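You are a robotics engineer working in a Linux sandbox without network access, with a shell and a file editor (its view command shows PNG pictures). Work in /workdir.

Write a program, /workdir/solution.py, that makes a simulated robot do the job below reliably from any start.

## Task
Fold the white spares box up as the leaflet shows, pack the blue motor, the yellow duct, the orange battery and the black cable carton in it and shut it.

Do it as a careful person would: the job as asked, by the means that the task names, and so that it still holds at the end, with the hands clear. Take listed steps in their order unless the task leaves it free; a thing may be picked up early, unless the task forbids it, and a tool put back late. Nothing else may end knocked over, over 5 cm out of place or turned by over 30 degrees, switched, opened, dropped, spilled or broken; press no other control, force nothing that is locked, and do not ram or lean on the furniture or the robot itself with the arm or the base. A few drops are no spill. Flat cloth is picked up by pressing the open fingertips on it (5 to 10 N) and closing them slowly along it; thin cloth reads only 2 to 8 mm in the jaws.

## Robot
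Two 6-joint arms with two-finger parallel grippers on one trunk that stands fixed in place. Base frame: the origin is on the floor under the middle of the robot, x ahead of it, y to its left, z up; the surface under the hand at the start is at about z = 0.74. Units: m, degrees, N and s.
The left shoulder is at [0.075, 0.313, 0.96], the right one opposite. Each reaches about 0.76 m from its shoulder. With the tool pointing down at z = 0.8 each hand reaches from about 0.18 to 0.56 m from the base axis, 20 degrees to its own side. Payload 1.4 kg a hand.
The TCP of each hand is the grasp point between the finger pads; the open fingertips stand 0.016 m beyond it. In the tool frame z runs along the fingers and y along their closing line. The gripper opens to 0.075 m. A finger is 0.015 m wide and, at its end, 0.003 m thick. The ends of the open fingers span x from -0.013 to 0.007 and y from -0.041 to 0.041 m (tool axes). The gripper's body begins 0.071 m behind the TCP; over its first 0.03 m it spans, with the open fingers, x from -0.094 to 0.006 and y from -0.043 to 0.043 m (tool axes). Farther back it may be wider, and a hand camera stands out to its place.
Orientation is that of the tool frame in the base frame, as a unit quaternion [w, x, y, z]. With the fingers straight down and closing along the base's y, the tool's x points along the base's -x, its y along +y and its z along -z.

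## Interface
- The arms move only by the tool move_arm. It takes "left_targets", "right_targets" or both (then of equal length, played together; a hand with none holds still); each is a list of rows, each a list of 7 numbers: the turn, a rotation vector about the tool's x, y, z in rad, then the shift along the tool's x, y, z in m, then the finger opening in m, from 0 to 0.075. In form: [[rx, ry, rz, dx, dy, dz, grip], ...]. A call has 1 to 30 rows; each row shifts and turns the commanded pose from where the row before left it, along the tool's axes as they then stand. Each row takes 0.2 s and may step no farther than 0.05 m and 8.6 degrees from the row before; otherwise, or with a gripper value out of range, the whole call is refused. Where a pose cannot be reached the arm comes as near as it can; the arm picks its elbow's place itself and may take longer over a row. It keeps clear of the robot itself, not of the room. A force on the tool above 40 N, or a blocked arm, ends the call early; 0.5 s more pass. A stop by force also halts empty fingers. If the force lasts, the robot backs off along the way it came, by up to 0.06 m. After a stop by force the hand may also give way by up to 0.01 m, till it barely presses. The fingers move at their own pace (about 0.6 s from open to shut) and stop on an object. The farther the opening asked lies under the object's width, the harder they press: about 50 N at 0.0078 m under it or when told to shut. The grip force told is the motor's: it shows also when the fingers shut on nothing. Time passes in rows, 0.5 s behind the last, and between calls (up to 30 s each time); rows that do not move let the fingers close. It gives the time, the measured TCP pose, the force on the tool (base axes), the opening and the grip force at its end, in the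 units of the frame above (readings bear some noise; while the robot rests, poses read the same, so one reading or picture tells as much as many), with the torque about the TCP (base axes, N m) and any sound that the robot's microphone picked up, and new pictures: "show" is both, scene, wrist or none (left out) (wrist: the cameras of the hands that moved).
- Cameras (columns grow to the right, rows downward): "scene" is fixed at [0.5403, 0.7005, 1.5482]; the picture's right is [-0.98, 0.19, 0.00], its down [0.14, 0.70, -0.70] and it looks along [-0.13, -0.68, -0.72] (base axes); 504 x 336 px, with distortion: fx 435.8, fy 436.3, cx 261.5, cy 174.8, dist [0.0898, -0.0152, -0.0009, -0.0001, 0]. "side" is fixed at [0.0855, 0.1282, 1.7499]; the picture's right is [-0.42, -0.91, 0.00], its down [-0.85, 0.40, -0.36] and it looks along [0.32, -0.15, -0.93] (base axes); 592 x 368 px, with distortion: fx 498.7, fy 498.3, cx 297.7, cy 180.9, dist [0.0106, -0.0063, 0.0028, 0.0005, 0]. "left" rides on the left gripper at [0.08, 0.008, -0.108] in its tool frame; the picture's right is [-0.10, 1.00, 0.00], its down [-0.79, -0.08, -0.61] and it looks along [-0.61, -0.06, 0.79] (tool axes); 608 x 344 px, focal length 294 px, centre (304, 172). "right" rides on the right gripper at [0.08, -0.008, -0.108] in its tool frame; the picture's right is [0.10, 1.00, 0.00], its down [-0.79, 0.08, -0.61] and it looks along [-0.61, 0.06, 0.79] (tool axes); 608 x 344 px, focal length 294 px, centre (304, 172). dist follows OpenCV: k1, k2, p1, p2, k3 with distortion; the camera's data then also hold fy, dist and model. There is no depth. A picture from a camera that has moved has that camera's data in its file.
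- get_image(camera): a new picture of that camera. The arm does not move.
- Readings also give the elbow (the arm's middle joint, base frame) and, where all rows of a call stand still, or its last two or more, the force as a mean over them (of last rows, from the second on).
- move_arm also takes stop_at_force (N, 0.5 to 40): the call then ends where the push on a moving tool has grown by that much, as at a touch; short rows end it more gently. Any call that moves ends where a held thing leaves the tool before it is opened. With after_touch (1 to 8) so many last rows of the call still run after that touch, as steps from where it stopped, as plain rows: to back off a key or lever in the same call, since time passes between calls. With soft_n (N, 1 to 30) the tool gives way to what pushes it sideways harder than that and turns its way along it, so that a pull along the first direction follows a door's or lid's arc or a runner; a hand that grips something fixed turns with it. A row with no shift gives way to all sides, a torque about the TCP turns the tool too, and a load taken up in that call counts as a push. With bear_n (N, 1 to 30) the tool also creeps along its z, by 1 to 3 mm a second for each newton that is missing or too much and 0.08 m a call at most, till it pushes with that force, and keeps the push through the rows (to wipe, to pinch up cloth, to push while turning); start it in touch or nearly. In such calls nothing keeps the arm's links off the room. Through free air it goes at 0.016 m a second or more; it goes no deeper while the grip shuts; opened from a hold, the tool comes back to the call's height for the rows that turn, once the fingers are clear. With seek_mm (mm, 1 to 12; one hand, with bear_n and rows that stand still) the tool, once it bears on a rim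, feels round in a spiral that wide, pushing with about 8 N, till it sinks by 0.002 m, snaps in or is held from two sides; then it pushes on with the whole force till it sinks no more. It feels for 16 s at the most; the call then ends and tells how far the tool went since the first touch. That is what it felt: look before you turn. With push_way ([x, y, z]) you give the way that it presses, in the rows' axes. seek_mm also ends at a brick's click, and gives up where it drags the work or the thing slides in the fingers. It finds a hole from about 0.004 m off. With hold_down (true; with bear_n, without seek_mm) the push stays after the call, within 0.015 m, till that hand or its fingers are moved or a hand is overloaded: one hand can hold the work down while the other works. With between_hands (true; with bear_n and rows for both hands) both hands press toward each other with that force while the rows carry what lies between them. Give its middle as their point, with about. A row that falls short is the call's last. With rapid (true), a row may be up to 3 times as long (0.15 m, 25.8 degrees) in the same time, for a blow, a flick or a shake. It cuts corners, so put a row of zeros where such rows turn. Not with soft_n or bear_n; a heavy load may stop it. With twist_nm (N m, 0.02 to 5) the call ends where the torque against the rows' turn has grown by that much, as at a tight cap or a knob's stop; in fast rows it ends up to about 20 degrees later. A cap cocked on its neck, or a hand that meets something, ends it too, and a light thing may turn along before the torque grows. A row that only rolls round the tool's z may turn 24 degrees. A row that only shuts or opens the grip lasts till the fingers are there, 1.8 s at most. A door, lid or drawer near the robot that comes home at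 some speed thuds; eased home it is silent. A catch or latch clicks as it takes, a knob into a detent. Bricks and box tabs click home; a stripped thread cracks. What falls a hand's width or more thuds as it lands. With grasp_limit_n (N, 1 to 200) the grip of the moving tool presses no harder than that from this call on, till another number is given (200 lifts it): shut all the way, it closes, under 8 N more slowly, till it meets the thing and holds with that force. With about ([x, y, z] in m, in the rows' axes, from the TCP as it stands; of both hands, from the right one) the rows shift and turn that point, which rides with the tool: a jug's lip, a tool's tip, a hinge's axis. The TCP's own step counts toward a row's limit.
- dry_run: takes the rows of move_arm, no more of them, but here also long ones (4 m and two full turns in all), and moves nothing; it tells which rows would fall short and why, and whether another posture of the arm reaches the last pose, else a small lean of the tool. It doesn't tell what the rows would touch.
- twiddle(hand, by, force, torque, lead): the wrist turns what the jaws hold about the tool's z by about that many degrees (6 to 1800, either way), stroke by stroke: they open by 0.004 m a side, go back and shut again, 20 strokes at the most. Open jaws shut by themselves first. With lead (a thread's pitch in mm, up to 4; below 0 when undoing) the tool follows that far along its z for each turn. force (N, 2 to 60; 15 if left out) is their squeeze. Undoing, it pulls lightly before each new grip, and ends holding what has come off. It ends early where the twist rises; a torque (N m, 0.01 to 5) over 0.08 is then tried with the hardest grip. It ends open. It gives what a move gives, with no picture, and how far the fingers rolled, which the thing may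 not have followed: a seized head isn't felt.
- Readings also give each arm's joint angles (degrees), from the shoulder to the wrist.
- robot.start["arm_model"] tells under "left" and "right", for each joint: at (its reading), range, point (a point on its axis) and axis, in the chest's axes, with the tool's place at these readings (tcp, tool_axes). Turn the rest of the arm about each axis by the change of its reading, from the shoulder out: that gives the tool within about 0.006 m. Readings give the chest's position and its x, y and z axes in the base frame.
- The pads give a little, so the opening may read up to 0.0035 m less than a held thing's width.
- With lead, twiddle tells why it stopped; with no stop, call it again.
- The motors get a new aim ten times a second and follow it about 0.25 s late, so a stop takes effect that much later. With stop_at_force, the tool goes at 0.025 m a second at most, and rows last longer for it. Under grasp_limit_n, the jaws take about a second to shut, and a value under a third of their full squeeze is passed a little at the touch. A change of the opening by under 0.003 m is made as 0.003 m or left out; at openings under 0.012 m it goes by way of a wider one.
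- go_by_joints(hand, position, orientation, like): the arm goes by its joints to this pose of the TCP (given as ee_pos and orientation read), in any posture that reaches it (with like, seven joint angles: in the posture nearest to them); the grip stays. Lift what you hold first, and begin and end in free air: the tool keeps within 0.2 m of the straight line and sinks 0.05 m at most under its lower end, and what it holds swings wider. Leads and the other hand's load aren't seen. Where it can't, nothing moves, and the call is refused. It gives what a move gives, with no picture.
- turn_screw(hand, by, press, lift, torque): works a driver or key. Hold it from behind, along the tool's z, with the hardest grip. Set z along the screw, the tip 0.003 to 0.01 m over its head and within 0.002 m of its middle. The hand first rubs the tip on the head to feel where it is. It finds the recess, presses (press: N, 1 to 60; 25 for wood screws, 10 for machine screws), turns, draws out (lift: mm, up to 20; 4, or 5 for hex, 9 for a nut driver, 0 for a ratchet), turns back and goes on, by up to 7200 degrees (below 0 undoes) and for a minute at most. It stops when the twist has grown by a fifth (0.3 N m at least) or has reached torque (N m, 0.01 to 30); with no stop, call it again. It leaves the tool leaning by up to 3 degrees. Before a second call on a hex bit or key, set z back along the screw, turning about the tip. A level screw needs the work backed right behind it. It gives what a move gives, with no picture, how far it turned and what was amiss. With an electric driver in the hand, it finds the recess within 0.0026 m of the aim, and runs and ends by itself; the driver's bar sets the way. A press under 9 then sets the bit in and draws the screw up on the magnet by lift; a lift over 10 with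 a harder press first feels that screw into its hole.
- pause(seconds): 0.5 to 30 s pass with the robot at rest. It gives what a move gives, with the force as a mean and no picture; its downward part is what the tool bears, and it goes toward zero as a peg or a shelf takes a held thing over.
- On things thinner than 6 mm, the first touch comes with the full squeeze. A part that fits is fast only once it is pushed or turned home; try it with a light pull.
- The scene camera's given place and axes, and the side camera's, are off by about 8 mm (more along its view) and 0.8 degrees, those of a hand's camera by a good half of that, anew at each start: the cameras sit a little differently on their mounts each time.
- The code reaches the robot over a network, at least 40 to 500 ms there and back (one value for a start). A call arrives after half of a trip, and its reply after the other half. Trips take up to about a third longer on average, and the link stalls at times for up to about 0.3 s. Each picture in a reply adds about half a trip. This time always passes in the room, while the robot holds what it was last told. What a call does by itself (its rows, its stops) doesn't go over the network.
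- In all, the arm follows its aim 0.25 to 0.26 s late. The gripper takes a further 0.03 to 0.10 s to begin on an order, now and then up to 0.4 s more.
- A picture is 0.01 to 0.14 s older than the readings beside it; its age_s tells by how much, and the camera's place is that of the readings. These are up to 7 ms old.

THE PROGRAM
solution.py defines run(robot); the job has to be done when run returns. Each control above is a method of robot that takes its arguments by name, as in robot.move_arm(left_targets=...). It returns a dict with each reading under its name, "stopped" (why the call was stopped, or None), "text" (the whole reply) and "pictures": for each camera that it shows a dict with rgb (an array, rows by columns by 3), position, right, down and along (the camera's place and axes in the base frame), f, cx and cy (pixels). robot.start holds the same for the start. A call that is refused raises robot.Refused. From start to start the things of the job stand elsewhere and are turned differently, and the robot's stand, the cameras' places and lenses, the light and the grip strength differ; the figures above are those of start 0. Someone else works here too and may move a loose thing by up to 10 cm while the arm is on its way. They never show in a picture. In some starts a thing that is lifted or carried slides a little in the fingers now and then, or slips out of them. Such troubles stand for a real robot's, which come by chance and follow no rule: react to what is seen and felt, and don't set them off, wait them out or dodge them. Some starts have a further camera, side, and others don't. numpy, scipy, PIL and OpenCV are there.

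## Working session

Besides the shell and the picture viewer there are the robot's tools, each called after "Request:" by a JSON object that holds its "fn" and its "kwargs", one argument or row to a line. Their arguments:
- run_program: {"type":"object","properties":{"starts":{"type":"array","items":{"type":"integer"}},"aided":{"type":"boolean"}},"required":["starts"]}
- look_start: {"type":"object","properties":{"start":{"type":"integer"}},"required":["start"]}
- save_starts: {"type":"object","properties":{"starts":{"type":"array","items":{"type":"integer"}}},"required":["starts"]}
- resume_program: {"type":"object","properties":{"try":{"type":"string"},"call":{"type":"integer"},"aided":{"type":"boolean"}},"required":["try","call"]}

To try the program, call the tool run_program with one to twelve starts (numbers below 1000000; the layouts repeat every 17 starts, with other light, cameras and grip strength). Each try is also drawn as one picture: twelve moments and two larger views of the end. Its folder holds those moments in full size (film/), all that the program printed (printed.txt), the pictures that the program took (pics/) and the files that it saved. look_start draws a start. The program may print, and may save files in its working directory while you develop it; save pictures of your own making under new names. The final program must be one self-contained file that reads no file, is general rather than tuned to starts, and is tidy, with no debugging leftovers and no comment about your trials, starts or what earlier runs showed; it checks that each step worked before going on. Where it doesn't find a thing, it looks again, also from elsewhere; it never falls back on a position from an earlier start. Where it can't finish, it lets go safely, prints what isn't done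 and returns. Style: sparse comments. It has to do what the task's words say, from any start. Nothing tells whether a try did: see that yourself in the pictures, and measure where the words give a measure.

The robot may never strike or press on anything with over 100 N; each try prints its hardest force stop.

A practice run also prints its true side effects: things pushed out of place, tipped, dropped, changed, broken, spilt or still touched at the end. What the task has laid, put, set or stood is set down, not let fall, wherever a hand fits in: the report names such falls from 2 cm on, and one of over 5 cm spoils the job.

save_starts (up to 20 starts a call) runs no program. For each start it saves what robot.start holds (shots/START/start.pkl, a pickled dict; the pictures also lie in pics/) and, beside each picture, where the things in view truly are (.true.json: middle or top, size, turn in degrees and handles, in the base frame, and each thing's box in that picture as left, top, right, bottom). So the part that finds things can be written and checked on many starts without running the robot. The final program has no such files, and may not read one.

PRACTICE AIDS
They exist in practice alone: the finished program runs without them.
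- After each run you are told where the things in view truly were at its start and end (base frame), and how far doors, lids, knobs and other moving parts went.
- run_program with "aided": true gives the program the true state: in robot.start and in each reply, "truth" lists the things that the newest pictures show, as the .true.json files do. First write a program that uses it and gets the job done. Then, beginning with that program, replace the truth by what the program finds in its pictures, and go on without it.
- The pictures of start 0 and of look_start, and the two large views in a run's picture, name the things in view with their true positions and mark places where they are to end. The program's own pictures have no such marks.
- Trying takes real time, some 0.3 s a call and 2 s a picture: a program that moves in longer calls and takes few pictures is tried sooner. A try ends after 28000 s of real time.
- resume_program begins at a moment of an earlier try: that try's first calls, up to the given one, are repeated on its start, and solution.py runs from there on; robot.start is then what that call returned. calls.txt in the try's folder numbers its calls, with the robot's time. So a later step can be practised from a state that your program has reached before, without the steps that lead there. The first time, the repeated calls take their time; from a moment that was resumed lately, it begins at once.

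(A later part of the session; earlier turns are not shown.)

```bash
cd /workdir && ls && ls dev src runs | head -80
```

```text
dev
mk.sh
old
pics
runs
shots
solution.py
src
start0
v
dev:
a2.py
a3.py
dbg.py
e1.py
e2.py
e3.py
e4.py
e5.py
fake.py
fit0.py
kin.py
lib.py
motion.py
q.py
stiff.py
tips.py
top.py

runs:
002_start0
003_start0
004_start13
004_start14
005_start13
006_start13
007_start13
008_start13
009_start13
010_start13
011_start13
012_start13
013_start13
014_start13
015_start13
016_start13
017_start13
018_start13
019_start13
020_start13
021_start13
022_start13
023_start13
024_start13
025_start13
026_start13
027_start13

src:
a_kin.py
b_rig.py
c_box.py
```

```bash
cd /workdir && cat src/a_kin.py src/b_rig.py src/c_box.py
```

```text
"""Folds the spares box, packs it and shuts it. Lengths are in mm, angles in degrees, forces in N."""
from collections import namedtuple

import cv2
import numpy as np
from scipy.ndimage import map_coordinates
from scipy.optimize import least_squares
from scipy.spatial.transform import Rotation

X, Y, Z = np.eye(3)
TABLE = 740.0


class Trouble(Exception):
    pass


# ---- frames ----

def frame(R=None, p=(0, 0, 0)):
    T = np.eye(4)
    T[:3, 3] = p
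    if R is not None:
        T[:3, :3] = R
    return T


def shift(*p):
    return frame(p=np.ravel(p))


def turn(axis, angle, about=(0, 0, 0)):
    x, y, z = np.asarray(axis, float) * np.radians(angle)
    a = np.sqrt(x * x + y * y + z * z) + 1e-12
    K = np.array([[0, -z, y], [z, 0, -x], [-y, x, 0]]) / a
    R = np.eye(3) + np.sin(a) * K + (1 - np.cos(a)) * K @ K
    return frame(R, about - R @ about)


def inv(T):
    return frame(T[:3, :3].T, -T[:3, :3].T @ T[:3, 3])


def at(T, points):
    return np.asarray(points, float) @ T[:3, :3].T + T[:3, 3]


def spin(T):
    return Rotation.from_matrix(T[:3, :3]).as_rotvec(degrees=True)


def nudge(v):
    return shift(v[:3]) @ turn(v[3:6], 1)


def blend(A, B, t):
    return frame((A @ turn(spin(inv(A) @ B), t))[:3, :3], A[:3, 3] + t * (B[:3, 3] - A[:3, 3]))


def unit(v):
    return np.asarray(v, float) / (np.linalg.norm(v) + 1e-12)


def heading(v):
    return np.degrees(np.arctan2(v[1], v[0]))


def wrap(angle, period=360):
    return (angle + period / 2) % period - period / 2


def cos(angle):
    return np.cos(np.radians(angle))


def sin(angle):
    return np.sin(np.radians(angle))


def tool(p, yaw=0, lean=0, roll=0):
    """A tool pose; with all angles 0 the fingers point down and close along y."""
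    return shift(p) @ turn(Z, yaw) @ turn(X, roll) @ turn(Y, 180 - lean)


# ---- the arms ----

LIMITS = np.array([[-148, 173], [-88, 118], [18, 175], [-88, 88], [2, 178], [-118, 118.]])
STIFFNESS = np.radians([80e3, 80e3, 80e3, 10e3, 10e3, 10e3])
STICK = np.array([0.3, 0.85, 0.62, 0.42, 0.42, 0.4])
SHOULDER = np.array([60., -300, 960])
UPPER, FORE, FORE_BEND = 264, np.hypot(60, 245), heading([245, 60])
WRIST_TO_TCP = np.array([44, 0, 166.4])
TCP_TO_TIP = np.array([-3., 0, 16])
JOINTS = [(SHOULDER, Z), ((20, 0, 0), Y), ((0, 0, UPPER), Y), ((-60, 0, 245), Y), ((0, 0, 74), X), ((0, 0, 0), Z)]
ZERO = np.array([0, 0, 0, 0, 90, 0])


def links(side, q):
    """The frames of the six joints and of the TCP; side is 1 for the left arm and -1 for the right."""
    frames = [np.eye(4)]
    for (offset, axis), angle in zip(JOINTS, q - ZERO):
        frames.append(frames[-1] @ shift(offset) @ turn(axis, angle))
    frames.append(frames[-1] @ shift(WRIST_TO_TCP))
    mirror = np.diag([1., -side, 1, 1])
    return [mirror @ T @ mirror for T in frames[1:]]


def solve(side, T):
    """Joint angles for a pose of the TCP; out of reach, the elbow is straight."""
    mirror = np.diag([1., -side, 1, 1])
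    T = mirror @ T @ mirror
    w = at(T, -WRIST_TO_TCP) - SHOULDER
    M = turn(Z, -heading(w)) @ T
    pitch = heading([M[2, 2], M[0, 2]]) % 360
    out, up = np.hypot(w[0], w[1]) - 20 - 74 * sin(pitch), w[2] - 74 * cos(pitch)
    bend = np.degrees(np.arccos(np.clip((out ** 2 + up ** 2 - UPPER ** 2 - FORE ** 2) / (2 * UPPER * FORE), -1, 1)))
    lift = heading([up, out]) - heading([UPPER + FORE * cos(bend), FORE * sin(bend)])
    return np.array([heading(w), lift, bend + FORE_BEND, pitch - lift - bend - FORE_BEND,
                     np.degrees(np.arccos(np.clip(M[1, 2], -1, 1))), heading([M[1, 1], M[1, 0]])])


def margin(q):
    return min((q - LIMITS[:, 0]).min(), (LIMITS[:, 1] - q).min())


def jacobian(side, q):
    frames = links(side, q)
    tip = at(frames[-1], TCP_TO_TIP)
    axes = np.array([T[:3, :3] @ (axis * [-side, 1, -side]) for T, (_, axis) in zip(frames, JOINTS)])
    arms = tip - np.array([T[:3, 3] for T in frames[:6]])
    return np.c_[np.cross(axes, arms), axes].T


Way = namedtuple('Way', 'pose grip force torque', defaults=(None, np.zeros(3), np.zeros(3)))


def play(force):
    """How far the readings run ahead of a loaded fingertip."""
    return np.array([2.2, 2.2, 0.7]) * force / np.hypot(np.linalg.norm(force), 2.5) + np.array([0.28, 0.28, 0.1]) * force


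class Hand:
    """One arm. Its poses are those of the point between the fingertips, as it truly lies."""

    def __init__(self, name, reading):
        self.name = name
        self.side = 1 if name == 'left' else -1
        self.fix = np.zeros(15)  # joint offsets, shift of the arm's base, error of the camera's mount
        self.read(reading)
        self.rest()

    def read(self, reading):
        w, *xyz = reading[self.name + '_orientation']
        R = Rotation.from_quat([*xyz, w]).as_matrix()
        self.q = solve(self.side, frame(R, 1000 * np.array(reading[self.name + '_ee_pos'])))
        self.gap = 1000 * reading[self.name + '_finger_gap']
        self.force = np.array(reading[self.name + '_force'])

    def rest(self):
        self.aim = self.q.copy()
        self.goal = Way(self.pose(), getattr(self, 'goal', Way(None, min(self.gap, 75))).grip)

    def pose(self, q=None, fix=None):
        fix = self.fix if fix is None else fix
        return shift(fix[6:9]) @ links(self.side, (self.q if q is None else q) + fix[:6])[-1] @ shift(TCP_TO_TIP)

    def joints(self, pose):
        return solve(self.side, shift(-self.fix[6:9]) @ pose @ shift(-TCP_TO_TIP)) - self.fix[:6]

    def bias(self, way, q):
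        """How far the soft joints' aims must lie off q to press as the way asks."""
        J = jacobian(self.side, q)
        return J.T @ np.r_[way.force, way.torque] / STIFFNESS + np.degrees(np.linalg.solve(J, np.r_[play(way.force), 0, 0, 0]))

    def touch(self, point=(0, 0, 0)):
        """Where a point of the fingertips lies under the present load."""
        return at(self.pose(), point) - play(self.push())

    def push(self):
        """The force that the fingertips put on the world, from how far the joints have given way."""
        J = jacobian(self.side, self.q)[:3].T / (STIFFNESS * STICK)[:, None]
        return np.linalg.lstsq(J, (self.aim - self.q) / STICK, rcond=None)[0]

    def lead(self, ways):
        """Joint aims that run ahead of the ways by what the joints' friction holds back."""
        last = self.joints(self.goal.pose)
        ahead = np.clip(self.aim - last - self.bias(self.goal, last), -1.5 * STICK, 1.5 * STICK)
        aims = []
        for way in ways:
            q = self.joints(way.pose)
            if margin(q) < 0.2:
                raise Trouble(f'the {self.name} hand cannot reach {way.pose[:3, 3].round()} {q.round()}')
            ahead += np.clip(np.abs(q - last) / 0.25, 0, 1) * (np.sign(q - last) * STICK - ahead)
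            aims.append(q + ahead + self.bias(way, q))
            last = q
        return aims

    def trimmed(self):
        """The joint aim that should take out the present error in free air."""
        error = self.joints(self.goal.pose) - self.q
        sign = np.sign(error)
        ahead = sign * np.clip(sign * (self.aim - self.q), 0.8 * STICK, 2.5 * STICK)
        return np.where(np.abs(error) > 0.08, self.q + error + ahead, self.aim)

    def step(self, aim):
        return inv(links(self.side, self.aim)[-1]) @ links(self.side, aim)[-1]

    def row(self, aim, grip):
        aim = np.clip(aim, LIMITS[:, 0] + 0.1, LIMITS[:, 1] - 0.1)
        step, self.aim = self.step(aim), aim
        return [float(v) for v in (*np.radians(spin(step)), *step[:3, 3] / 1000, np.clip(grip, 0, 75) / 1000)]


class Rig:
    def __init__(self, robot):
        self.robot = robot
        self.left, self.right = self.hands = [Hand(name, robot.start) for name in ('left', 'right')]

    def take(self, reply):
        for hand in self.hands:
            hand.read(reply)
        self.reply = reply
        debug(self)
        return reply

    def send(self, aims, grips, **options):
        rows = {h: [] for h in aims}
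        for i in range(len(next(iter(aims.values())))):
            steps = [h.step(aims[h][i]) for h in aims]
            parts = 1 + int(max(max(np.linalg.norm(T[:3, 3]) / 48, np.linalg.norm(spin(T)) / 8.3) for T in steps))
            for left in range(parts, 0, -1):
                for h in aims:
                    rows[h].append(h.row(h.aim + (aims[h][i] - h.aim) / left, grips[h][i]))
        for i in range(0, len(next(iter(rows.values()))), 30):
            targets = {h.name + '_targets': rows[h][i:i + 30] for h in rows}
            if self.take(self.robot.move_arm(**targets, **{'show': 'none', **options}))['stopped']:
                for hand in aims:
                    hand.rest()
                return False
        return True

    def move(self, paths, speed=120, **options):
        """Plays ways for one hand or, in step, for both."""
        ways = {h: [h.goal] for h in paths}
        for step in zip(*paths.values()):
            ends = {h: w if isinstance(w, Way) else Way(w) for h, w in zip(paths, step)}
            count = 1
            for h, b in ends.items():
                a = ways[h][-1]
                b = ends[h] = b._replace(grip=a.grip if b.grip is None else b.grip)
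                gone = inv(a.pose) @ b.pose
                count = max(count, np.linalg.norm(gone[:3, 3]) / (0.2 * speed), abs(b.grip - a.grip) / max(0.2 * speed, 12),
                            np.linalg.norm(spin(gone)) / min(6, 0.12 * speed), np.linalg.norm(b.force - a.force) / 4)
            count = int(np.ceil(count - 0.05))
            for h, b in ends.items():
                a = ways[h][-1]
                ways[h] += [Way(blend(a.pose, b.pose, t), *(u + t * (v - u) for u, v in zip(a[1:], b[1:])))
                            for t in np.arange(1, count + 1) / count]
        done = self.send({h: h.lead(w[1:]) for h, w in ways.items()},
                         {h: [way.grip for way in w[1:]] for h, w in ways.items()}, **options)
        if done:
            for h in paths:
                h.goal = ways[h][-1]
        return done

    def settle(self, *hands, within=1.0):
        for _ in range(4):
            off = [h for h in hands if np.linalg.norm((h.pose() - h.goal.pose)[:3, 3]) > within]
            if not off:
                return
            self.send({h: [h.trimmed()] for h in off}, {h: [h.goal.grip] for h in off})


# ---- the box: x runs along the front wall, y toward the lid, z up from the table ----

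CARD = 3.0
Panel = namedtuple('Panel', 'parent hinge out outline')


def whole(half):
    return half + [(-x, y) for x, y in half[::-1]]


def sided(name, parent, hinge, out, outline):
    return {word + name: Panel(parent.format(word), (s * hinge[0], hinge[1]), (s * out[0], out[1]),
                               [(s * x, y) for x, y in outline][::s]) for word, s in (('left ', -1), ('right ', 1))}


PANELS = {
    'base': Panel(None, (0, 0), (0, 0), whole([(101.5, -59.2), (101.5, 59.1)])),
    **sided('side', 'base', (101.5, 0), (1, 0), [(101.5, -56), (143, -56), (143, 56), (101.5, 56)]),
    **sided('front ear', '{}side', (122, -56), (0, -1), [(104.5, -56), (104.5, -109), (131, -109), (141, -90), (141, -56)]),
    **sided('back ear', '{}side', (122, 56), (0, 1), [(141, 56), (141, 83), (130.5, 103), (105, 103), (105, 56)]),
    'front wall': Panel('base', (0, -59.2), (0, -1), whole([(103, -100.1), (103, -59.2)])),
    'wall top': Panel('front wall', (0, -100.1), (0, -1), whole([(98, -106.9), (98.5, -100.1)])),
    'inner wall': Panel('wall top', (0, -106.9), (0, -1),
                        whole([(38.5, -146), (40.5, -149.5), (71, -149.5), (73, -146), (96, -146), (98, -106.9)])),
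    'back wall': Panel('base', (0, 59.1), (0, 1), whole([(102, 59.1), (102, 100.2)])),
    'lid': Panel('back wall', (0, 100.2), (0, 1), whole([(97, 100.2), (97, 208.3)])),
    **sided('wing', 'lid', (97, 154), (1, 0), [(97, 106.5), (103, 108), (110, 112.5), (119.5, 123), (130, 142), (130, 188), (97, 202)]),
    'flap': Panel('lid', (0, 208.3), (0, 1), whole([(91.5, 208.3), (80, 240.5)])),
}


class Box:
    def __init__(self, pose, angles=()):
        self.pose = pose
        self.angles = {name: 0.0 for name in PANELS} | dict(angles)

    def bent(self, angles):
        return Box(self.pose, self.angles | angles)

    def sheet(self, name):
        """Takes points of the flat blank to where that panel now has them."""
        panel = PANELS[name]
        if panel.parent is None:
            return self.pose
        return self.sheet(panel.parent) @ turn(np.cross([*panel.out, 0], Z), self.angles[name], [*panel.hinge, CARD / 2])

    def crease(self, name):
        """A panel's frame in the middle of its crease: x along the crease, y out along the panel, z to its inner face."""
        panel = PANELS[name]
        out = np.array([*panel.out, 0])
        return self.sheet(name) @ frame(np.c_[np.cross(out, Z), out, Z], [*panel.hinge, CARD / 2])
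```

```bash
cd /workdir && cat dev/dbg.py dev/lib.py dev/e4.py
```

```text
import pickle, os, sys
np.set_printoptions(precision=1, suppress=True, linewidth=200)
PARTS = ['left side', 'right side', 'left front ear', 'right front ear', 'left back ear', 'right back ear', 'front wall', 'wall top', 'inner wall', 'back wall', 'lid', 'left lid wing', 'right lid wing', 'lid flap']
SHORT = dict(zip(PARTS, 'LS RS LF RF LB RB FW WT IW BW LID LW RW FL'.split()))
MINE = {p: p.replace('lid wing', 'wing').replace('lid flap', 'flap') for p in PARTS}
LOG = []; TRUTH = {}
def note(reply):
    for t in reply.get('truth') or []: TRUTH[t['name']] = t
def debug(rig):
    r = rig.reply; note(r)
    for line in r['text'].splitlines():
        if any(w in line for w in ('sound', 'heard', 'reach', 'clear', 'click', 'thud')): print('  !', line[:200])
    if r['stopped']: print('  ! stopped', r['stopped'][:150])
    LOG.append({h.name: (h.q, h.aim.copy(), h.force, h.gap) for h in rig.hands} | {'truth': r.get('truth')})
def angles():
    return {MINE[p]: TRUTH['white spares box ' + p]['now'] for p in PARTS if 'white spares box ' + p in TRUTH}
def true_box():
    b = TRUTH['white spares box']
    return Box(shift(b['centre'][0] * 1000, b['centre'][1] * 1000, TABLE) @ turn(Z, b['yaw']), angles())
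def brief(skip="LF RF LB RB LW RW".split()):
    b = TRUTH.get('white spares box')
    if not b: return ''
    return f"[{b['centre'][0]*1000:.0f} {b['centre'][1]*1000:.0f} {b['centre'][2]*1000:.0f} y{b['yaw']:.0f} t{b['tilt']}] " + ' '.join('%s=%.1f' % (SHORT[p], TRUTH['white spares box ' + p]['now']) for p in PARTS if SHORT[p] not in skip and abs(TRUTH.get('white spares box ' + p, {'now': 0})['now']) > 0.7)
def run(robot):
    note(robot.start)
    try:
        main(robot)
    finally:
        pickle.dump(LOG, open('log.pkl', 'wb'))
def harness(robot):
    rig = Rig(robot); L, R = rig.left, rig.right
    L.fix[:9] = [-0.6, -0.1, 0.3, -1.8, 0, 0.8, -7.9, -3.6, 3.1]
    R.fix[:9] = [0.6, 0.4, 0, -4.1, 1, 0.4, -15.2, -3.3, 3.0]
    for h in rig.hands: h.rest()
    return rig, L, R
BASE = [0]
def mark(rig, name):
    n = BASE[0] + len(LOG)
    pickle.dump(([(h.fix, h.aim, h.goal._asdict()) for h in rig.hands], TRUTH, n), open(name + '.pkl', 'wb'))
    print('MARK', name, 'time', rig.reply['time'], 'call', n)
def restore(rig, path, base=0):
    hands, truth, *n = pickle.load(open('/workdir/runs/' + path + '.pkl', 'rb'))
    BASE[0] = n[0] if n else base
    TRUTH.update(truth); note(rig.robot.start)
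    for h, (fix, aim, goal) in zip(rig.hands, hands): h.fix, h.aim, h.goal = fix, aim, Way(**goal)
FAKE = False
def pretend(**a):
    if FAKE:
        for p in PARTS:
            if SHORT[p] in a: TRUTH['white spares box ' + p] = dict(now=a[SHORT[p]])
        if 'pose' in a:
            T = a['pose']; TRUTH['white spares box'] = dict(centre=T[:3, 3] / 1000, yaw=heading(T[:3, 0]), tilt=0)

def moment(name, angle):
    length = {'side': 112, 'ear': 36, 'wing': 96, 'flap': 183}.get(name.split()[-1], 200)
    return length * np.interp(angle, [0, 15, 90], [0, 1.1, 1.4])

def up(way, dz, grip=None):
    way = way if isinstance(way, Way) else Way(way)
    return Way(shift(0, 0, dz) @ way.pose, way.grip if grip is None else grip)

def travel(rig, ends, floor=65):
    paths = {}
    for h, end in ends.items():
        end = end if isinstance(end, Way) else Way(end)
        q0, q1 = h.joints(h.goal.pose), h.joints(end.pose)
        if margin(q1) < 0.2: raise Trouble(f'{h.name} cannot reach {end.pose[:3,3]} {q1}')
        t = np.linspace(0, 1, 7)[1:]
        for bump in range(0, 40, 3):
            poses = [h.pose(q0 + (q1 - q0) * u - bump * np.sin(np.pi * u) * np.eye(6)[1]) for u in t]
            if min(T[2, 3] for T in poses[:-1]) >= min(TABLE + floor, h.goal.pose[2, 3], end.pose[2, 3]) - 1: break
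        g = h.goal.grip if end.grip is None else end.grip
        paths[h] = [Way(T, h.goal.grip + (g - h.goal.grip) * u) for T, u in zip(poses, t)]
    rig.move(paths, 230)

HOLD = {}
def press(rig, h, T, f, grip=0, go=True):
    if go: travel(rig, {h: up(T, 70, grip)})
    rig.move({h: [up(T, 8, grip)]}, 160)
    rig.move({h: [T, Way(T, grip, -f * Z)]}, 25)
    HOLD[h] = Way(T, grip, -f * Z)

def work(rig, h, ways, speed, share=0.7):
    o = rig.left if h is rig.right else rig.right
    base = HOLD[o]
    ways = [w if isinstance(w, Way) else Way(w) for w in ways]
    return rig.move({h: ways, o: [base._replace(force=base.force - share * w.force * [1, 1, 0]) for w in ways]}, speed)

def lift(rig, *hands, dz=70):
    rig.move({h: [Way(h.goal.pose), shift(0, 0, dz) @ h.goal.pose] for h in hands}, 200)

def finger(C, s, r, z, slant, gap, inward=0, across=0, down=0, base=None, which=1, along=0):
    """The outer finger's pad edge at a point of crease frame C; slant is taken from frame base."""
    R = (C if base is None else base)[:3, :3] @ turn(X, -slant)[:3, :3] @ np.diag([s, -s, -1])
    pad = np.array([0, -which * s * gap / 2, 0])
    F = C[:3, :3] @ [0, -inward, across] - down * Z
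    return Way(frame(R, at(C, (along, r, z))) @ shift(-pad), gap, F, np.cross(R @ pad, F))

def prise(rig, h, C, s, reach, pivot, top, N, across, slant=10, g=30, follow=1.0, step=10):
    """Lifts the edge at reach in frame C about a hinge at pivot."""
    B = lambda a: C @ turn(X, a, (0, pivot, 0))
    def f(a, r, z, **k):
        for more in range(60):
            way = finger(B(a), s, r, z, slant + more, g, **k)
            if margin(h.joints(way.pose)) > 3: break
        return way
    now = lambda: at(inv(C), h.touch((0, -s * h.gap / 2, 0)))
    rig.move({h: [f(0, reach + 8, 6)]}, 160); rig.settle(h, within=1.5)
    rig.move({h: [f(0, reach + 8, -1.5), f(0, reach + 7, -1.5, down=5)]}, 25)
    z0 = now()[2]
    work(rig, h, [f(0, reach, z0, inward=N + 1, down=2)], 20)
    print('edge', now(), round(z0, 1), h.push(), brief())
    for a in list(range(step, top, step)) + [top]:
        work(rig, h, [f(b, reach, z0, inward=N, across=across) for b in (a - step / 2, a)], 60)
        print('  lift', a, at(inv(B(a)) @ C, now()), h.push(), h.q, brief())
    work(rig, h, [f(b, reach, z0, inward=N * 0.7) for b in np.linspace(top, 5, 4)[1:]] + [f(3, reach + 12, z0)], 100)
    print('lifted', brief())
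    return z0

def crack_side(rig, h, holder, sg, slant):
    box = true_box(); near = 'right side' if sg > 0 else 'left side'
    C = box.bent({near: 0}).crease(near); T = box.pose @ tool((-122 * sg, 0, 3), 90, 0, -15 * sg)
    travel(rig, {h: up(finger(C, sg, 50, 0, slant, 30), 70), holder: up(T, 70, 0)})
    press(rig, holder, T, 20, go=False)
    prise(rig, h, C, sg, 41.5, -203, 35, 3.5, 0.5, slant)
    lift(rig, h, holder)

def fold_side(rig, h, holder, name, top=143):
    box = true_box().bent({name: 0}); sg = s = 1 if name[0] == 'r' else -1; g = 30
    C = box.crease(name); T = box.pose @ tool((-50 * sg, 0, 3), 90, 0, -25 * sg)
    f = lambda a, r, z, slant, **k: finger(C @ turn(X, a), s, r, z, slant, g, base=C, **k)
    travel(rig, {h: up(f(0, 52, 0, 32), 70), holder: up(T, 70, 0)})
    press(rig, holder, T, 24, go=False)
    rig.move({h: [f(0, 52, 7, 32)]}, 160); rig.settle(h, within=1.5)
    rig.move({h: [f(0, 51, 0, 32), f(0, 50, -1, 32, down=4), f(0, 33, -1, 32, inward=2, down=2)]}, 25); print('scoop', at(inv(C), h.touch((0, -s * h.gap / 2, 0))), brief())
    def arc(a, load=1):
        r = np.interp(a, [15, 45], [32, 27])
        return f(a, r, np.interp(a, [90, 150], [-1.5, -3]), np.interp(a, [45, 90], [32, 6]), across=load * (0.9 * moment(name, a) / np.interp(a, [50, 70], [41, r]) + np.interp(a, [130, top], [0, 8])))
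    for aa in ((15, 30, 45), (60,), (75,), (90,), (105,), (120,), (132,), (top,)):
        work(rig, h, [arc(a) for a in aa], 60); p = at(inv(C @ turn(X, true_box().angles[name])), h.touch((0, -s * h.gap / 2, 0))); print(aa[-1], p, h.push(), round(true_box().angles[name],1))
    rig.take(rig.robot.pause(seconds=3)); print(brief())
    work(rig, h, [arc(a, (a - 78) / 80) for a in (130, 110, 90, 78)] + [up(arc(70, 0), 50)], 100); print('side done', brief())
    lift(rig, holder)

def fold_ear(rig, h, name, to=152, hold=2):
    box = true_box(); a0 = box.angles[name]
    def way(a, g, z=0, m=0):
        C = box.bent({name: a}).crease(name); sg = np.sign(C[2, 0])
        R = C[:3, :3] @ np.array([[0, -1, 0], [0, 0, sg], [-sg, 0, 0]]).T
        return Way(frame(R, at(C, (sg * (2 + z), 30, 0))), g, 0 * Z, m * C[:3, 0])
    above = lambda a, z: frame(way(a, 0).pose[:3, :3], way(a0, 0, z).pose[:3, 3])
    start = next(a for a in np.arange(a0, 60, 2) if margin(h.joints(above(a, 55))) > 2)
    to = next(a for a in np.arange(to, 100, -2) if margin(h.joints(way(a, 0).pose)) > 2)
    g = 28 + 0.7 * (start - a0)
    over = lambda z: Way(above(start, z), g)
    travel(rig, {h: over(55)})
    rig.move({h: [over(25)]}, 200); rig.settle(h, within=1.5)
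    rig.move({h: [over(0), way(start, 0), way(start, 0)]}, 80); print('ear gap', h.gap, start, to, brief())
    rig.move({h: [way(a, 0, 0, moment(name, a)) for a in np.linspace(start, to, 8)[1:]]}, 100); print(h.push(), h.q, brief())
    rig.take(rig.robot.pause(seconds=hold))
    rig.move({h: [way(a, 0, 0, (a - 84) * 0.8) for a in np.linspace(to, 88, 4)[1:]] + [way(88, 25), way(88, 25, 55)]}, 100); print('ear done', brief())

SIZE = {'blue motor': (50, 50, 28), 'yellow duct': (52, 52, 26), 'orange battery': (68, 20, 20), 'black cable carton': (68, 28, 18)}
def item(name):
    t = TRUTH[name]
    return shift(t['centre'][0] * 1000, t['centre'][1] * 1000, TABLE) @ turn(Z, t['yaw'])
def carry(rig, h, name, yaw0, target, lean=0, lean2=None):
    w, ht = SIZE[name][1:]
    A = tool(item(name)[:3, 3] + [0, 0, 7], yaw0, lean)
    B = target @ tool((0, 0, 7), 0, lean)
    g = min(w + 30, 75)
    travel(rig, {h: up(A, 70, g)})
    rig.move({h: [up(A, 35)]}, 160); rig.settle(h, within=1.5)
    rig.move({h: [A, Way(A, w - 12), Way(A, w - 12)]}, 100); print(name, 'gap', h.gap)
    rig.move({h: [up(A, 80)]}, 160)
    travel(rig, {h: up(B, 80)}, 85)
    rig.move({h: [up(B, 50)]}, 160); rig.settle(h, within=1.5)
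    rig.move({h: [up(B, 8)]}, 100); rig.move({h: [Way(B, None, -2 * Z), Way(B, w + 8)]}, 30)
    lift(rig, h); print('placed', TRUTH[name]['centre'], TRUTH[name]['yaw'])

def drag(rig, h, spot, target, yaw, N=6):
    box = true_box(); grip = inv(box.pose) @ tool(at(box.pose, (*spot, 3)), yaw)
    A, B = box.pose @ grip, target @ grip
    press(rig, h, A, N, 60)
    way = unit(B[:3, 3] - A[:3, 3]); sense = np.sign(spin(B @ inv(A))[2])
    rig.move({h: [Way(blend(A, B, t), 60, -N * Z + 1.5 * way, sense * 150 * Z) for t in (0.05, 0.5, 1)]}, 120)
    for i in range(3):
        off = (B[:3, 3] - h.pose()[:3, 3]) * [1, 1, 0]; da = spin(B @ inv(h.pose()))[2]
        print('  off', off, round(da, 1), brief())
        if np.linalg.norm(off) < 4 and abs(da) < 1.5: break
        g = h.goal
        rig.move({h: [g._replace(force=g.force + 0.15 * off, torque=g.torque + 150 * da * Z)]}, 60)
    T = h.pose()
    rig.move({h: [Way(T, 60, -3 * Z), up(T, 70)]}, 160); print('dragged', brief())

def roll_front(rig, h, holder):
    box = true_box().bent({'front wall': 0, 'wall top': 0, 'inner wall': 0}); s = 1
    C = box.crease('front wall'); T = box.pose @ tool((0, 15, 3), 0, 0, -35)
    travel(rig, {h: up(finger(C, s, 95, 0, 10, 30), 70), holder: up(T, 70, 0)})
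    press(rig, holder, T, 24, go=False)
    prise(rig, h, C, s, 86.8, 0, 24, 5.5, 2.5, step=6)
    mark(rig, 'prised')

def roll_on(rig, h, holder):
    box = true_box().bent({'front wall': 0, 'wall top': 0, 'inner wall': 0}); s = 1
    C = box.crease('front wall'); HOLD[holder] = holder.goal
    def f(wall, curl, r, slant, gap, across=0, shove=0, back=3, z=-1.5):
        D = box.bent({'front wall': wall, 'wall top': curl / 2, 'inner wall': curl / 2}).crease('inner wall')
        R = C[:3, :3] @ turn(X, -slant)[:3, :3] @ np.diag([s, -s, -1])
        tip = np.array([0, s * (gap / 2 + back), 0])
        F = across * D[:3, 2] - shove * C[:3, 1]
        return Way(frame(R, at(D, (0, r, z))) @ shift(-tip), gap, F, np.cross(R @ tip, F))
    rig.move({h: [f(0, 0, 50, 35, 0, z=8)]}, 80); rig.settle(h, within=1.5)
    rig.move({h: [f(0, 0, 50, 35, 0, z=2), f(0, 0, 48, 35, 0, -4, z=1.5), f(0, 0, 30, 35, 0, -2, 2, z=1.5)]}, 25)
    print('scoop', at(inv(C), h.touch()), brief())
    keys = [(15, 5, 30, 35, 0, 2.5), (35, 10, 30, 35, 0, 3), (60, 12, 30, 32, 30, 3.3), (80, 14, 30, 30, 40, 3.5), (90, 20, 30, 28, 44, 5), (90, 50, 30, 28, 44, 7),
            (90, 80, 30, 25, 42, 7.5, 1, 1.5), (90, 105, 30, 12, 38, 7, 5, 0), (90, 130, 30, 0, 31, 6, 9, 0), (90, 155, 30, 0, 21, 3, 8, 0), (90, 180, 30, 0, 10, 0, 6, 0), (90, 180, 30, 0, 0, 0, 6, 5)]
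    for k in keys:
        work(rig, h, [f(*k)], 60); print(k[:2], at(inv(box.pose), h.touch()), round(h.gap, 1), h.push(), brief())
    rig.take(rig.robot.pause(seconds=1)); print(round(h.gap, 1), brief())
    end = f(90, 180, 30, 0, 10, 0, 0, 0)
    work(rig, h, [end._replace(grip=22), up(end, 80, 22)], 120)
    lift(rig, holder); print('rolled', brief())

def swing(rig, h, name, along, s, target):
    box = true_box(); C = box.crease(name)
    A = frame(C[:3, :3] @ np.diag([1, 1, 1]) @ np.array([[s, 0, 0], [0, 0, -1], [0, s, 0]]), at(C, (along, 22, 0)))
    B = target @ inv(box.pose) @ A
    travel(rig, {h: up(A, 60, 30)})
    rig.move({h: [up(A, 30)]}, 200); rig.settle(h, within=1.5)
    rig.move({h: [A, Way(A, 0), Way(A, 0)]}, 100); print('gap', h.gap)
    rig.move({h: [blend(A, B, t) for t in (0.25, 0.5, 0.75, 1)]}, 120); rig.settle(h, within=1.5)
    rig.move({h: [Way(B, 25), up(B, 60, 25)]}, 160); print('swung', brief())

def swing(rig, target):
    box = true_box(); move = target @ inv(box.pose); options = []
    for h in rig.hands:
        for name in ('left side', 'right side'):
            for s in (1, -1):
                for lean in (0, 12, 24):
                    C = box.crease(name)
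                    A = frame(C[:3, :3] @ np.array([[s, 0, 0], [0, 0, -1], [0, s, 0]]), at(C, (0, 22, 0))) @ turn(Y, -lean)
                    options.append((min(margin(h.joints(shift(0, 0, z) @ T)) for T in (A, move @ A) for z in (0, 60)) - 0.1 * lean, len(options), h, A, name, s, lean))
    if FAKE: print([(round(o[0]), o[2].name[0], o[4][0], *o[5:]) for o in options if o[0] > -30], true_box().pose[:3,3])
    score, _, h, A, *rest = max(options); print(score, h.name, rest)
    B = move @ A
    travel(rig, {h: up(A, 60, 30)})
    rig.move({h: [up(A, 30)]}, 200); rig.settle(h, within=1.5)
    rig.move({h: [A, Way(A, 0), Way(A, 0)]}, 100); print('gap', h.gap)
    rig.move({h: [blend(box.pose, target, t) @ inv(box.pose) @ A for t in (0.25, 0.5, 0.75, 1)]}, 120); rig.settle(h, within=1.5)
    rig.move({h: [Way(B, 25), up(B, 60, 25)]}, 160); print('swung', brief())

def poke(h, p, tilt=22):
    """A shut fingertip at p, the hand tilted toward its own side and shoulder."""
    away = heading(p[:2] - [60, 300 * h.side])
    to = -h.side * 65
    return shift(p) @ turn(np.array([sin(to), -cos(to), 0]), tilt) @ tool((0, 0, 0), away * 0.3)

def shove(rig, target, spots, N=5):
    box = true_box(); ts = np.linspace(0, 1, 7)
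    path = {h: [at(blend(box.pose, target, t), (*spots[h], 4)) for t in ts] for h in rig.hands}
    travel(rig, {h: up(poke(h, path[h][0]), 70, 0) for h in rig.hands})
    rig.move({h: [up(poke(h, path[h][0]), 8)] for h in rig.hands}, 160)
    rig.move({h: [poke(h, path[h][0]), Way(poke(h, path[h][0]), 0, -N * Z)] for h in rig.hands}, 30)
    grip = {h: at(inv(box.pose), h.touch()) for h in rig.hands}
    path = {h: [at(blend(box.pose, target, t), (*grip[h][:2], 4)) for t in ts] for h in rig.hands}
    rig.move({h: [Way(poke(h, b), 0, -N * Z + 0.4 * N * unit(b - a)) for a, b in zip(path[h], path[h][1:])] for h in rig.hands}, 100)
    for i in range(3):
        off = {h: (path[h][-1] - h.touch()) * [1, 1, 0] for h in rig.hands}
        print('  off', *off.values(), brief())
        if max(np.linalg.norm(o) for o in off.values()) < 4: break
        rig.move({h: [h.goal._replace(force=h.goal.force + 0.15 * off[h])] for h in rig.hands}, 60)
    rig.move({h: [Way(poke(h, h.touch()), 0, -3 * Z), up(poke(h, h.touch()), 70)] for h in rig.hands}, 160); print('shoved', brief())
def main(robot):
    rig,L,R=harness(robot); restore(rig,'026_start13/d')
    T=shift(385,-10,TABLE)
    shove(rig,T,{L:(-30,120),R:(25,-85)}); pretend(pose=T)
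    mark(rig,'e')
    roll_front(rig,R,L)
    roll_on(rig,R,L)
    mark(rig,'f')
```

Request:
{"fn": "resume_program", "kwargs": {
  "try": "026_start13",
  "call": 148,
  "aided": true
}}

```text
start 13: the program crashed; ended at 287 s after 8 calls; force stops 0; side effects: none; picture: runs/028_start13/film.png
truly, at the start (base frame, m): white spares box middle [0.365, 0.034, 0.741], turned -98.0 degrees; blue motor middle [0.445, 0.357, 0.754], turned -2.0 degrees; white spares box inside top [0.367, 0.034, 0.743], turned -98.0 degrees; yellow duct middle [0.388, 0.245, 0.753], turned -75.0 degrees; orange battery middle [0.396, -0.182, 0.75], turned -99.0 degrees; black cable carton middle [0.605, -0.148, 0.749], turned 174.0 degrees; white spares box right side middle [0.347, -0.087, 0.741], turned to 0.0 degrees (shut 90.0, open 0.0); white spares box right front ear middle [0.267, -0.075, 0.741], turned to -0.0 degrees (shut 90.0, open 0.0); white spares box left front ear middle [0.302, 0.166, 0.741], turned to -0.0 degrees (shut 90.0, open 0.0); white spares box left side middle [0.383, 0.155, 0.741], turned to 0.0 degrees (shut 90.0, open 0.0); white spares box right back ear middle [0.426, -0.098, 0.741], turned to 0.0 degrees (shut 90.0, open 0.0); white spares box front wall middle [0.286, 0.045, 0.741], turned to -0.0 degrees (shut 90.0, open 0.0); white spares box left back ear middle [0.461, 0.143, 0.741], turned to 0.0 degrees (shut 90.0, open 0.0); white spares box wall top middle [0.263, 0.049, 0.741], turned to -0.0 degrees (shut 90.0, open 0.0); white spares box inner wall middle [0.239, 0.052, 0.741], turned to -0.0 degrees (shut 90.0, open 0.0); white spares box back wall middle [0.444, 0.022, 0.741], turned to -0.0 degrees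 (shut 90.0, open 0.0)
truly, at the end (base frame, m): white spares box middle [0.437, -0.057, 0.742], turned -80.0 degrees; blue motor middle [0.445, 0.357, 0.754], turned -2.0 degrees; white spares box inside top [0.439, -0.057, 0.743], turned -80.0 degrees; yellow duct middle [0.319, 0.341, 0.753], turned -75.0 degrees; orange battery middle [0.329, -0.253, 0.75], turned 179.0 degrees; black cable carton middle [0.624, -0.171, 0.749], turned -170.0 degrees; white spares box right front ear middle [0.394, -0.145, 0.765], turned to 85.7 degrees (shut 90.0, open 0.0); white spares box right side middle [0.455, -0.16, 0.762], turned to 81.5 degrees (shut 90.0, open 0.0); white spares box right back ear middle [0.508, -0.128, 0.765], turned to 84.9 degrees (shut 90.0, open 0.0); white spares box front wall middle [0.359, -0.071, 0.742], turned to 0.2 degrees (shut 90.0, open 0.0); white spares box left side middle [0.42, 0.045, 0.762], turned to 82.4 degrees (shut 90.0, open 0.0); white spares box left front ear middle [0.366, 0.01, 0.765], turned to 83.9 degrees (shut 90.0, open 0.0); white spares box wall top middle [0.335, -0.075, 0.742], turned to 0.2 degrees (shut 90.0, open 0.0); white spares box inner wall middle [0.312, -0.079, 0.742], turned to 0.0 degrees (shut 90.0, open 0.0); white spares box back wall middle [0.516, -0.044, 0.742], turned to -0.0 degrees (shut 90.0, open 0.0); white spares box left back ear middle [0.484, 0.034, 0.765], turned to 76.2 degrees (shut 90.0, open 0.0)
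truly, parts that move: white spares box right side turns from 90 (shut) to 0 (open) degrees: 0 at the start, 0 to 87.2 on the way, 81.5 at the end; white spares box right front ear turns from 90 (shut) to 0 (open) degrees: -0 at the start, -0 to 132.8 on the way, 85.7 at the end; white spares box left front ear turns from 90 (shut) to 0 (open) degrees: -0 at the start, -0 to 84.1 on the way, 83.9 at the end; white spares box left side turns from 90 (shut) to 0 (open) degrees: 0 at the start, 0 to 82.5 on the way, 82.4 at the end; white spares box right back ear turns from 90 (shut) to 0 (open) degrees: 0 at the start, 0 to 85.1 on the way, 84.9 at the end; white spares box front wall turns from 90 (shut) to 0 (open) degrees: -0 at the start, -0.1 to 0.2 on the way, 0.2 at the end; white spares box left back ear turns from 90 (shut) to 0 (open) degrees: 0 at the start, 0 to 76.3 on the way, 76.2 at the end; white spares box wall top turns from 90 (shut) to 0 (open) degrees: -0 at the start, -0 to 0.2 on the way, 0.2 at the end
  off [-20.1  -2.6  -0. ] [16.1 -3.8  0. ] [440 -54 742 y-81 t0] LS=82.5 RS=87.2
  off [-10.8  -2.1  -0. ] [-22.2   2.3  -0. ] [442 -55 741 y-81 t0] LS=82.5 RS=85.9
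  off [-0.3 -1.9 -0. ] [-22.2  -0.2  -0. ] [442 -55 741 y-81 t0] LS=82.4 RS=86.1
shoved [437 -57 742 y-80 t0] LS=82.4 RS=81.5
MARK e time 286.7 call 156
Traceback (most recent call last):
  File "solution.py", line 353, in run
    main(robot)
    ~~~~^^^^^^^
  File "solution.py", line 605, in main
    roll_front(rig,R,L)
    ~~~~~~~~~~^^^^^^^^^
  File "solution.py", line 525, in roll_front
    travel(rig, {h: up(finger(C, s, 95, 0, 10, 30), 70), holder: up(T, 70, 0)})
    ~~~~~~^^^^^^^^^^^^^^^^^^^^^^^^^^^^^^^^^^^^^^^^^^^^^^^^^^^^^^^^^^^^^^^^^^^^^
  File "solution.py", line 393, in travel
    if margin(q1) < 0.2: raise Trouble(f'{h.name} cannot reach {end.pose[:3,3]} {q1}')
                         ^^^^^^^^^^^^^^^^^^^^^^^^^^^^^^^^^^^^^^^^^^^^^^^^^^^^^^^^^^^^^
<run_path>.Trouble: left cannot reach [451.8 -54.4 813. ] [ 36.8  84.3  13.5 109.7  65.5 -50.3]
```

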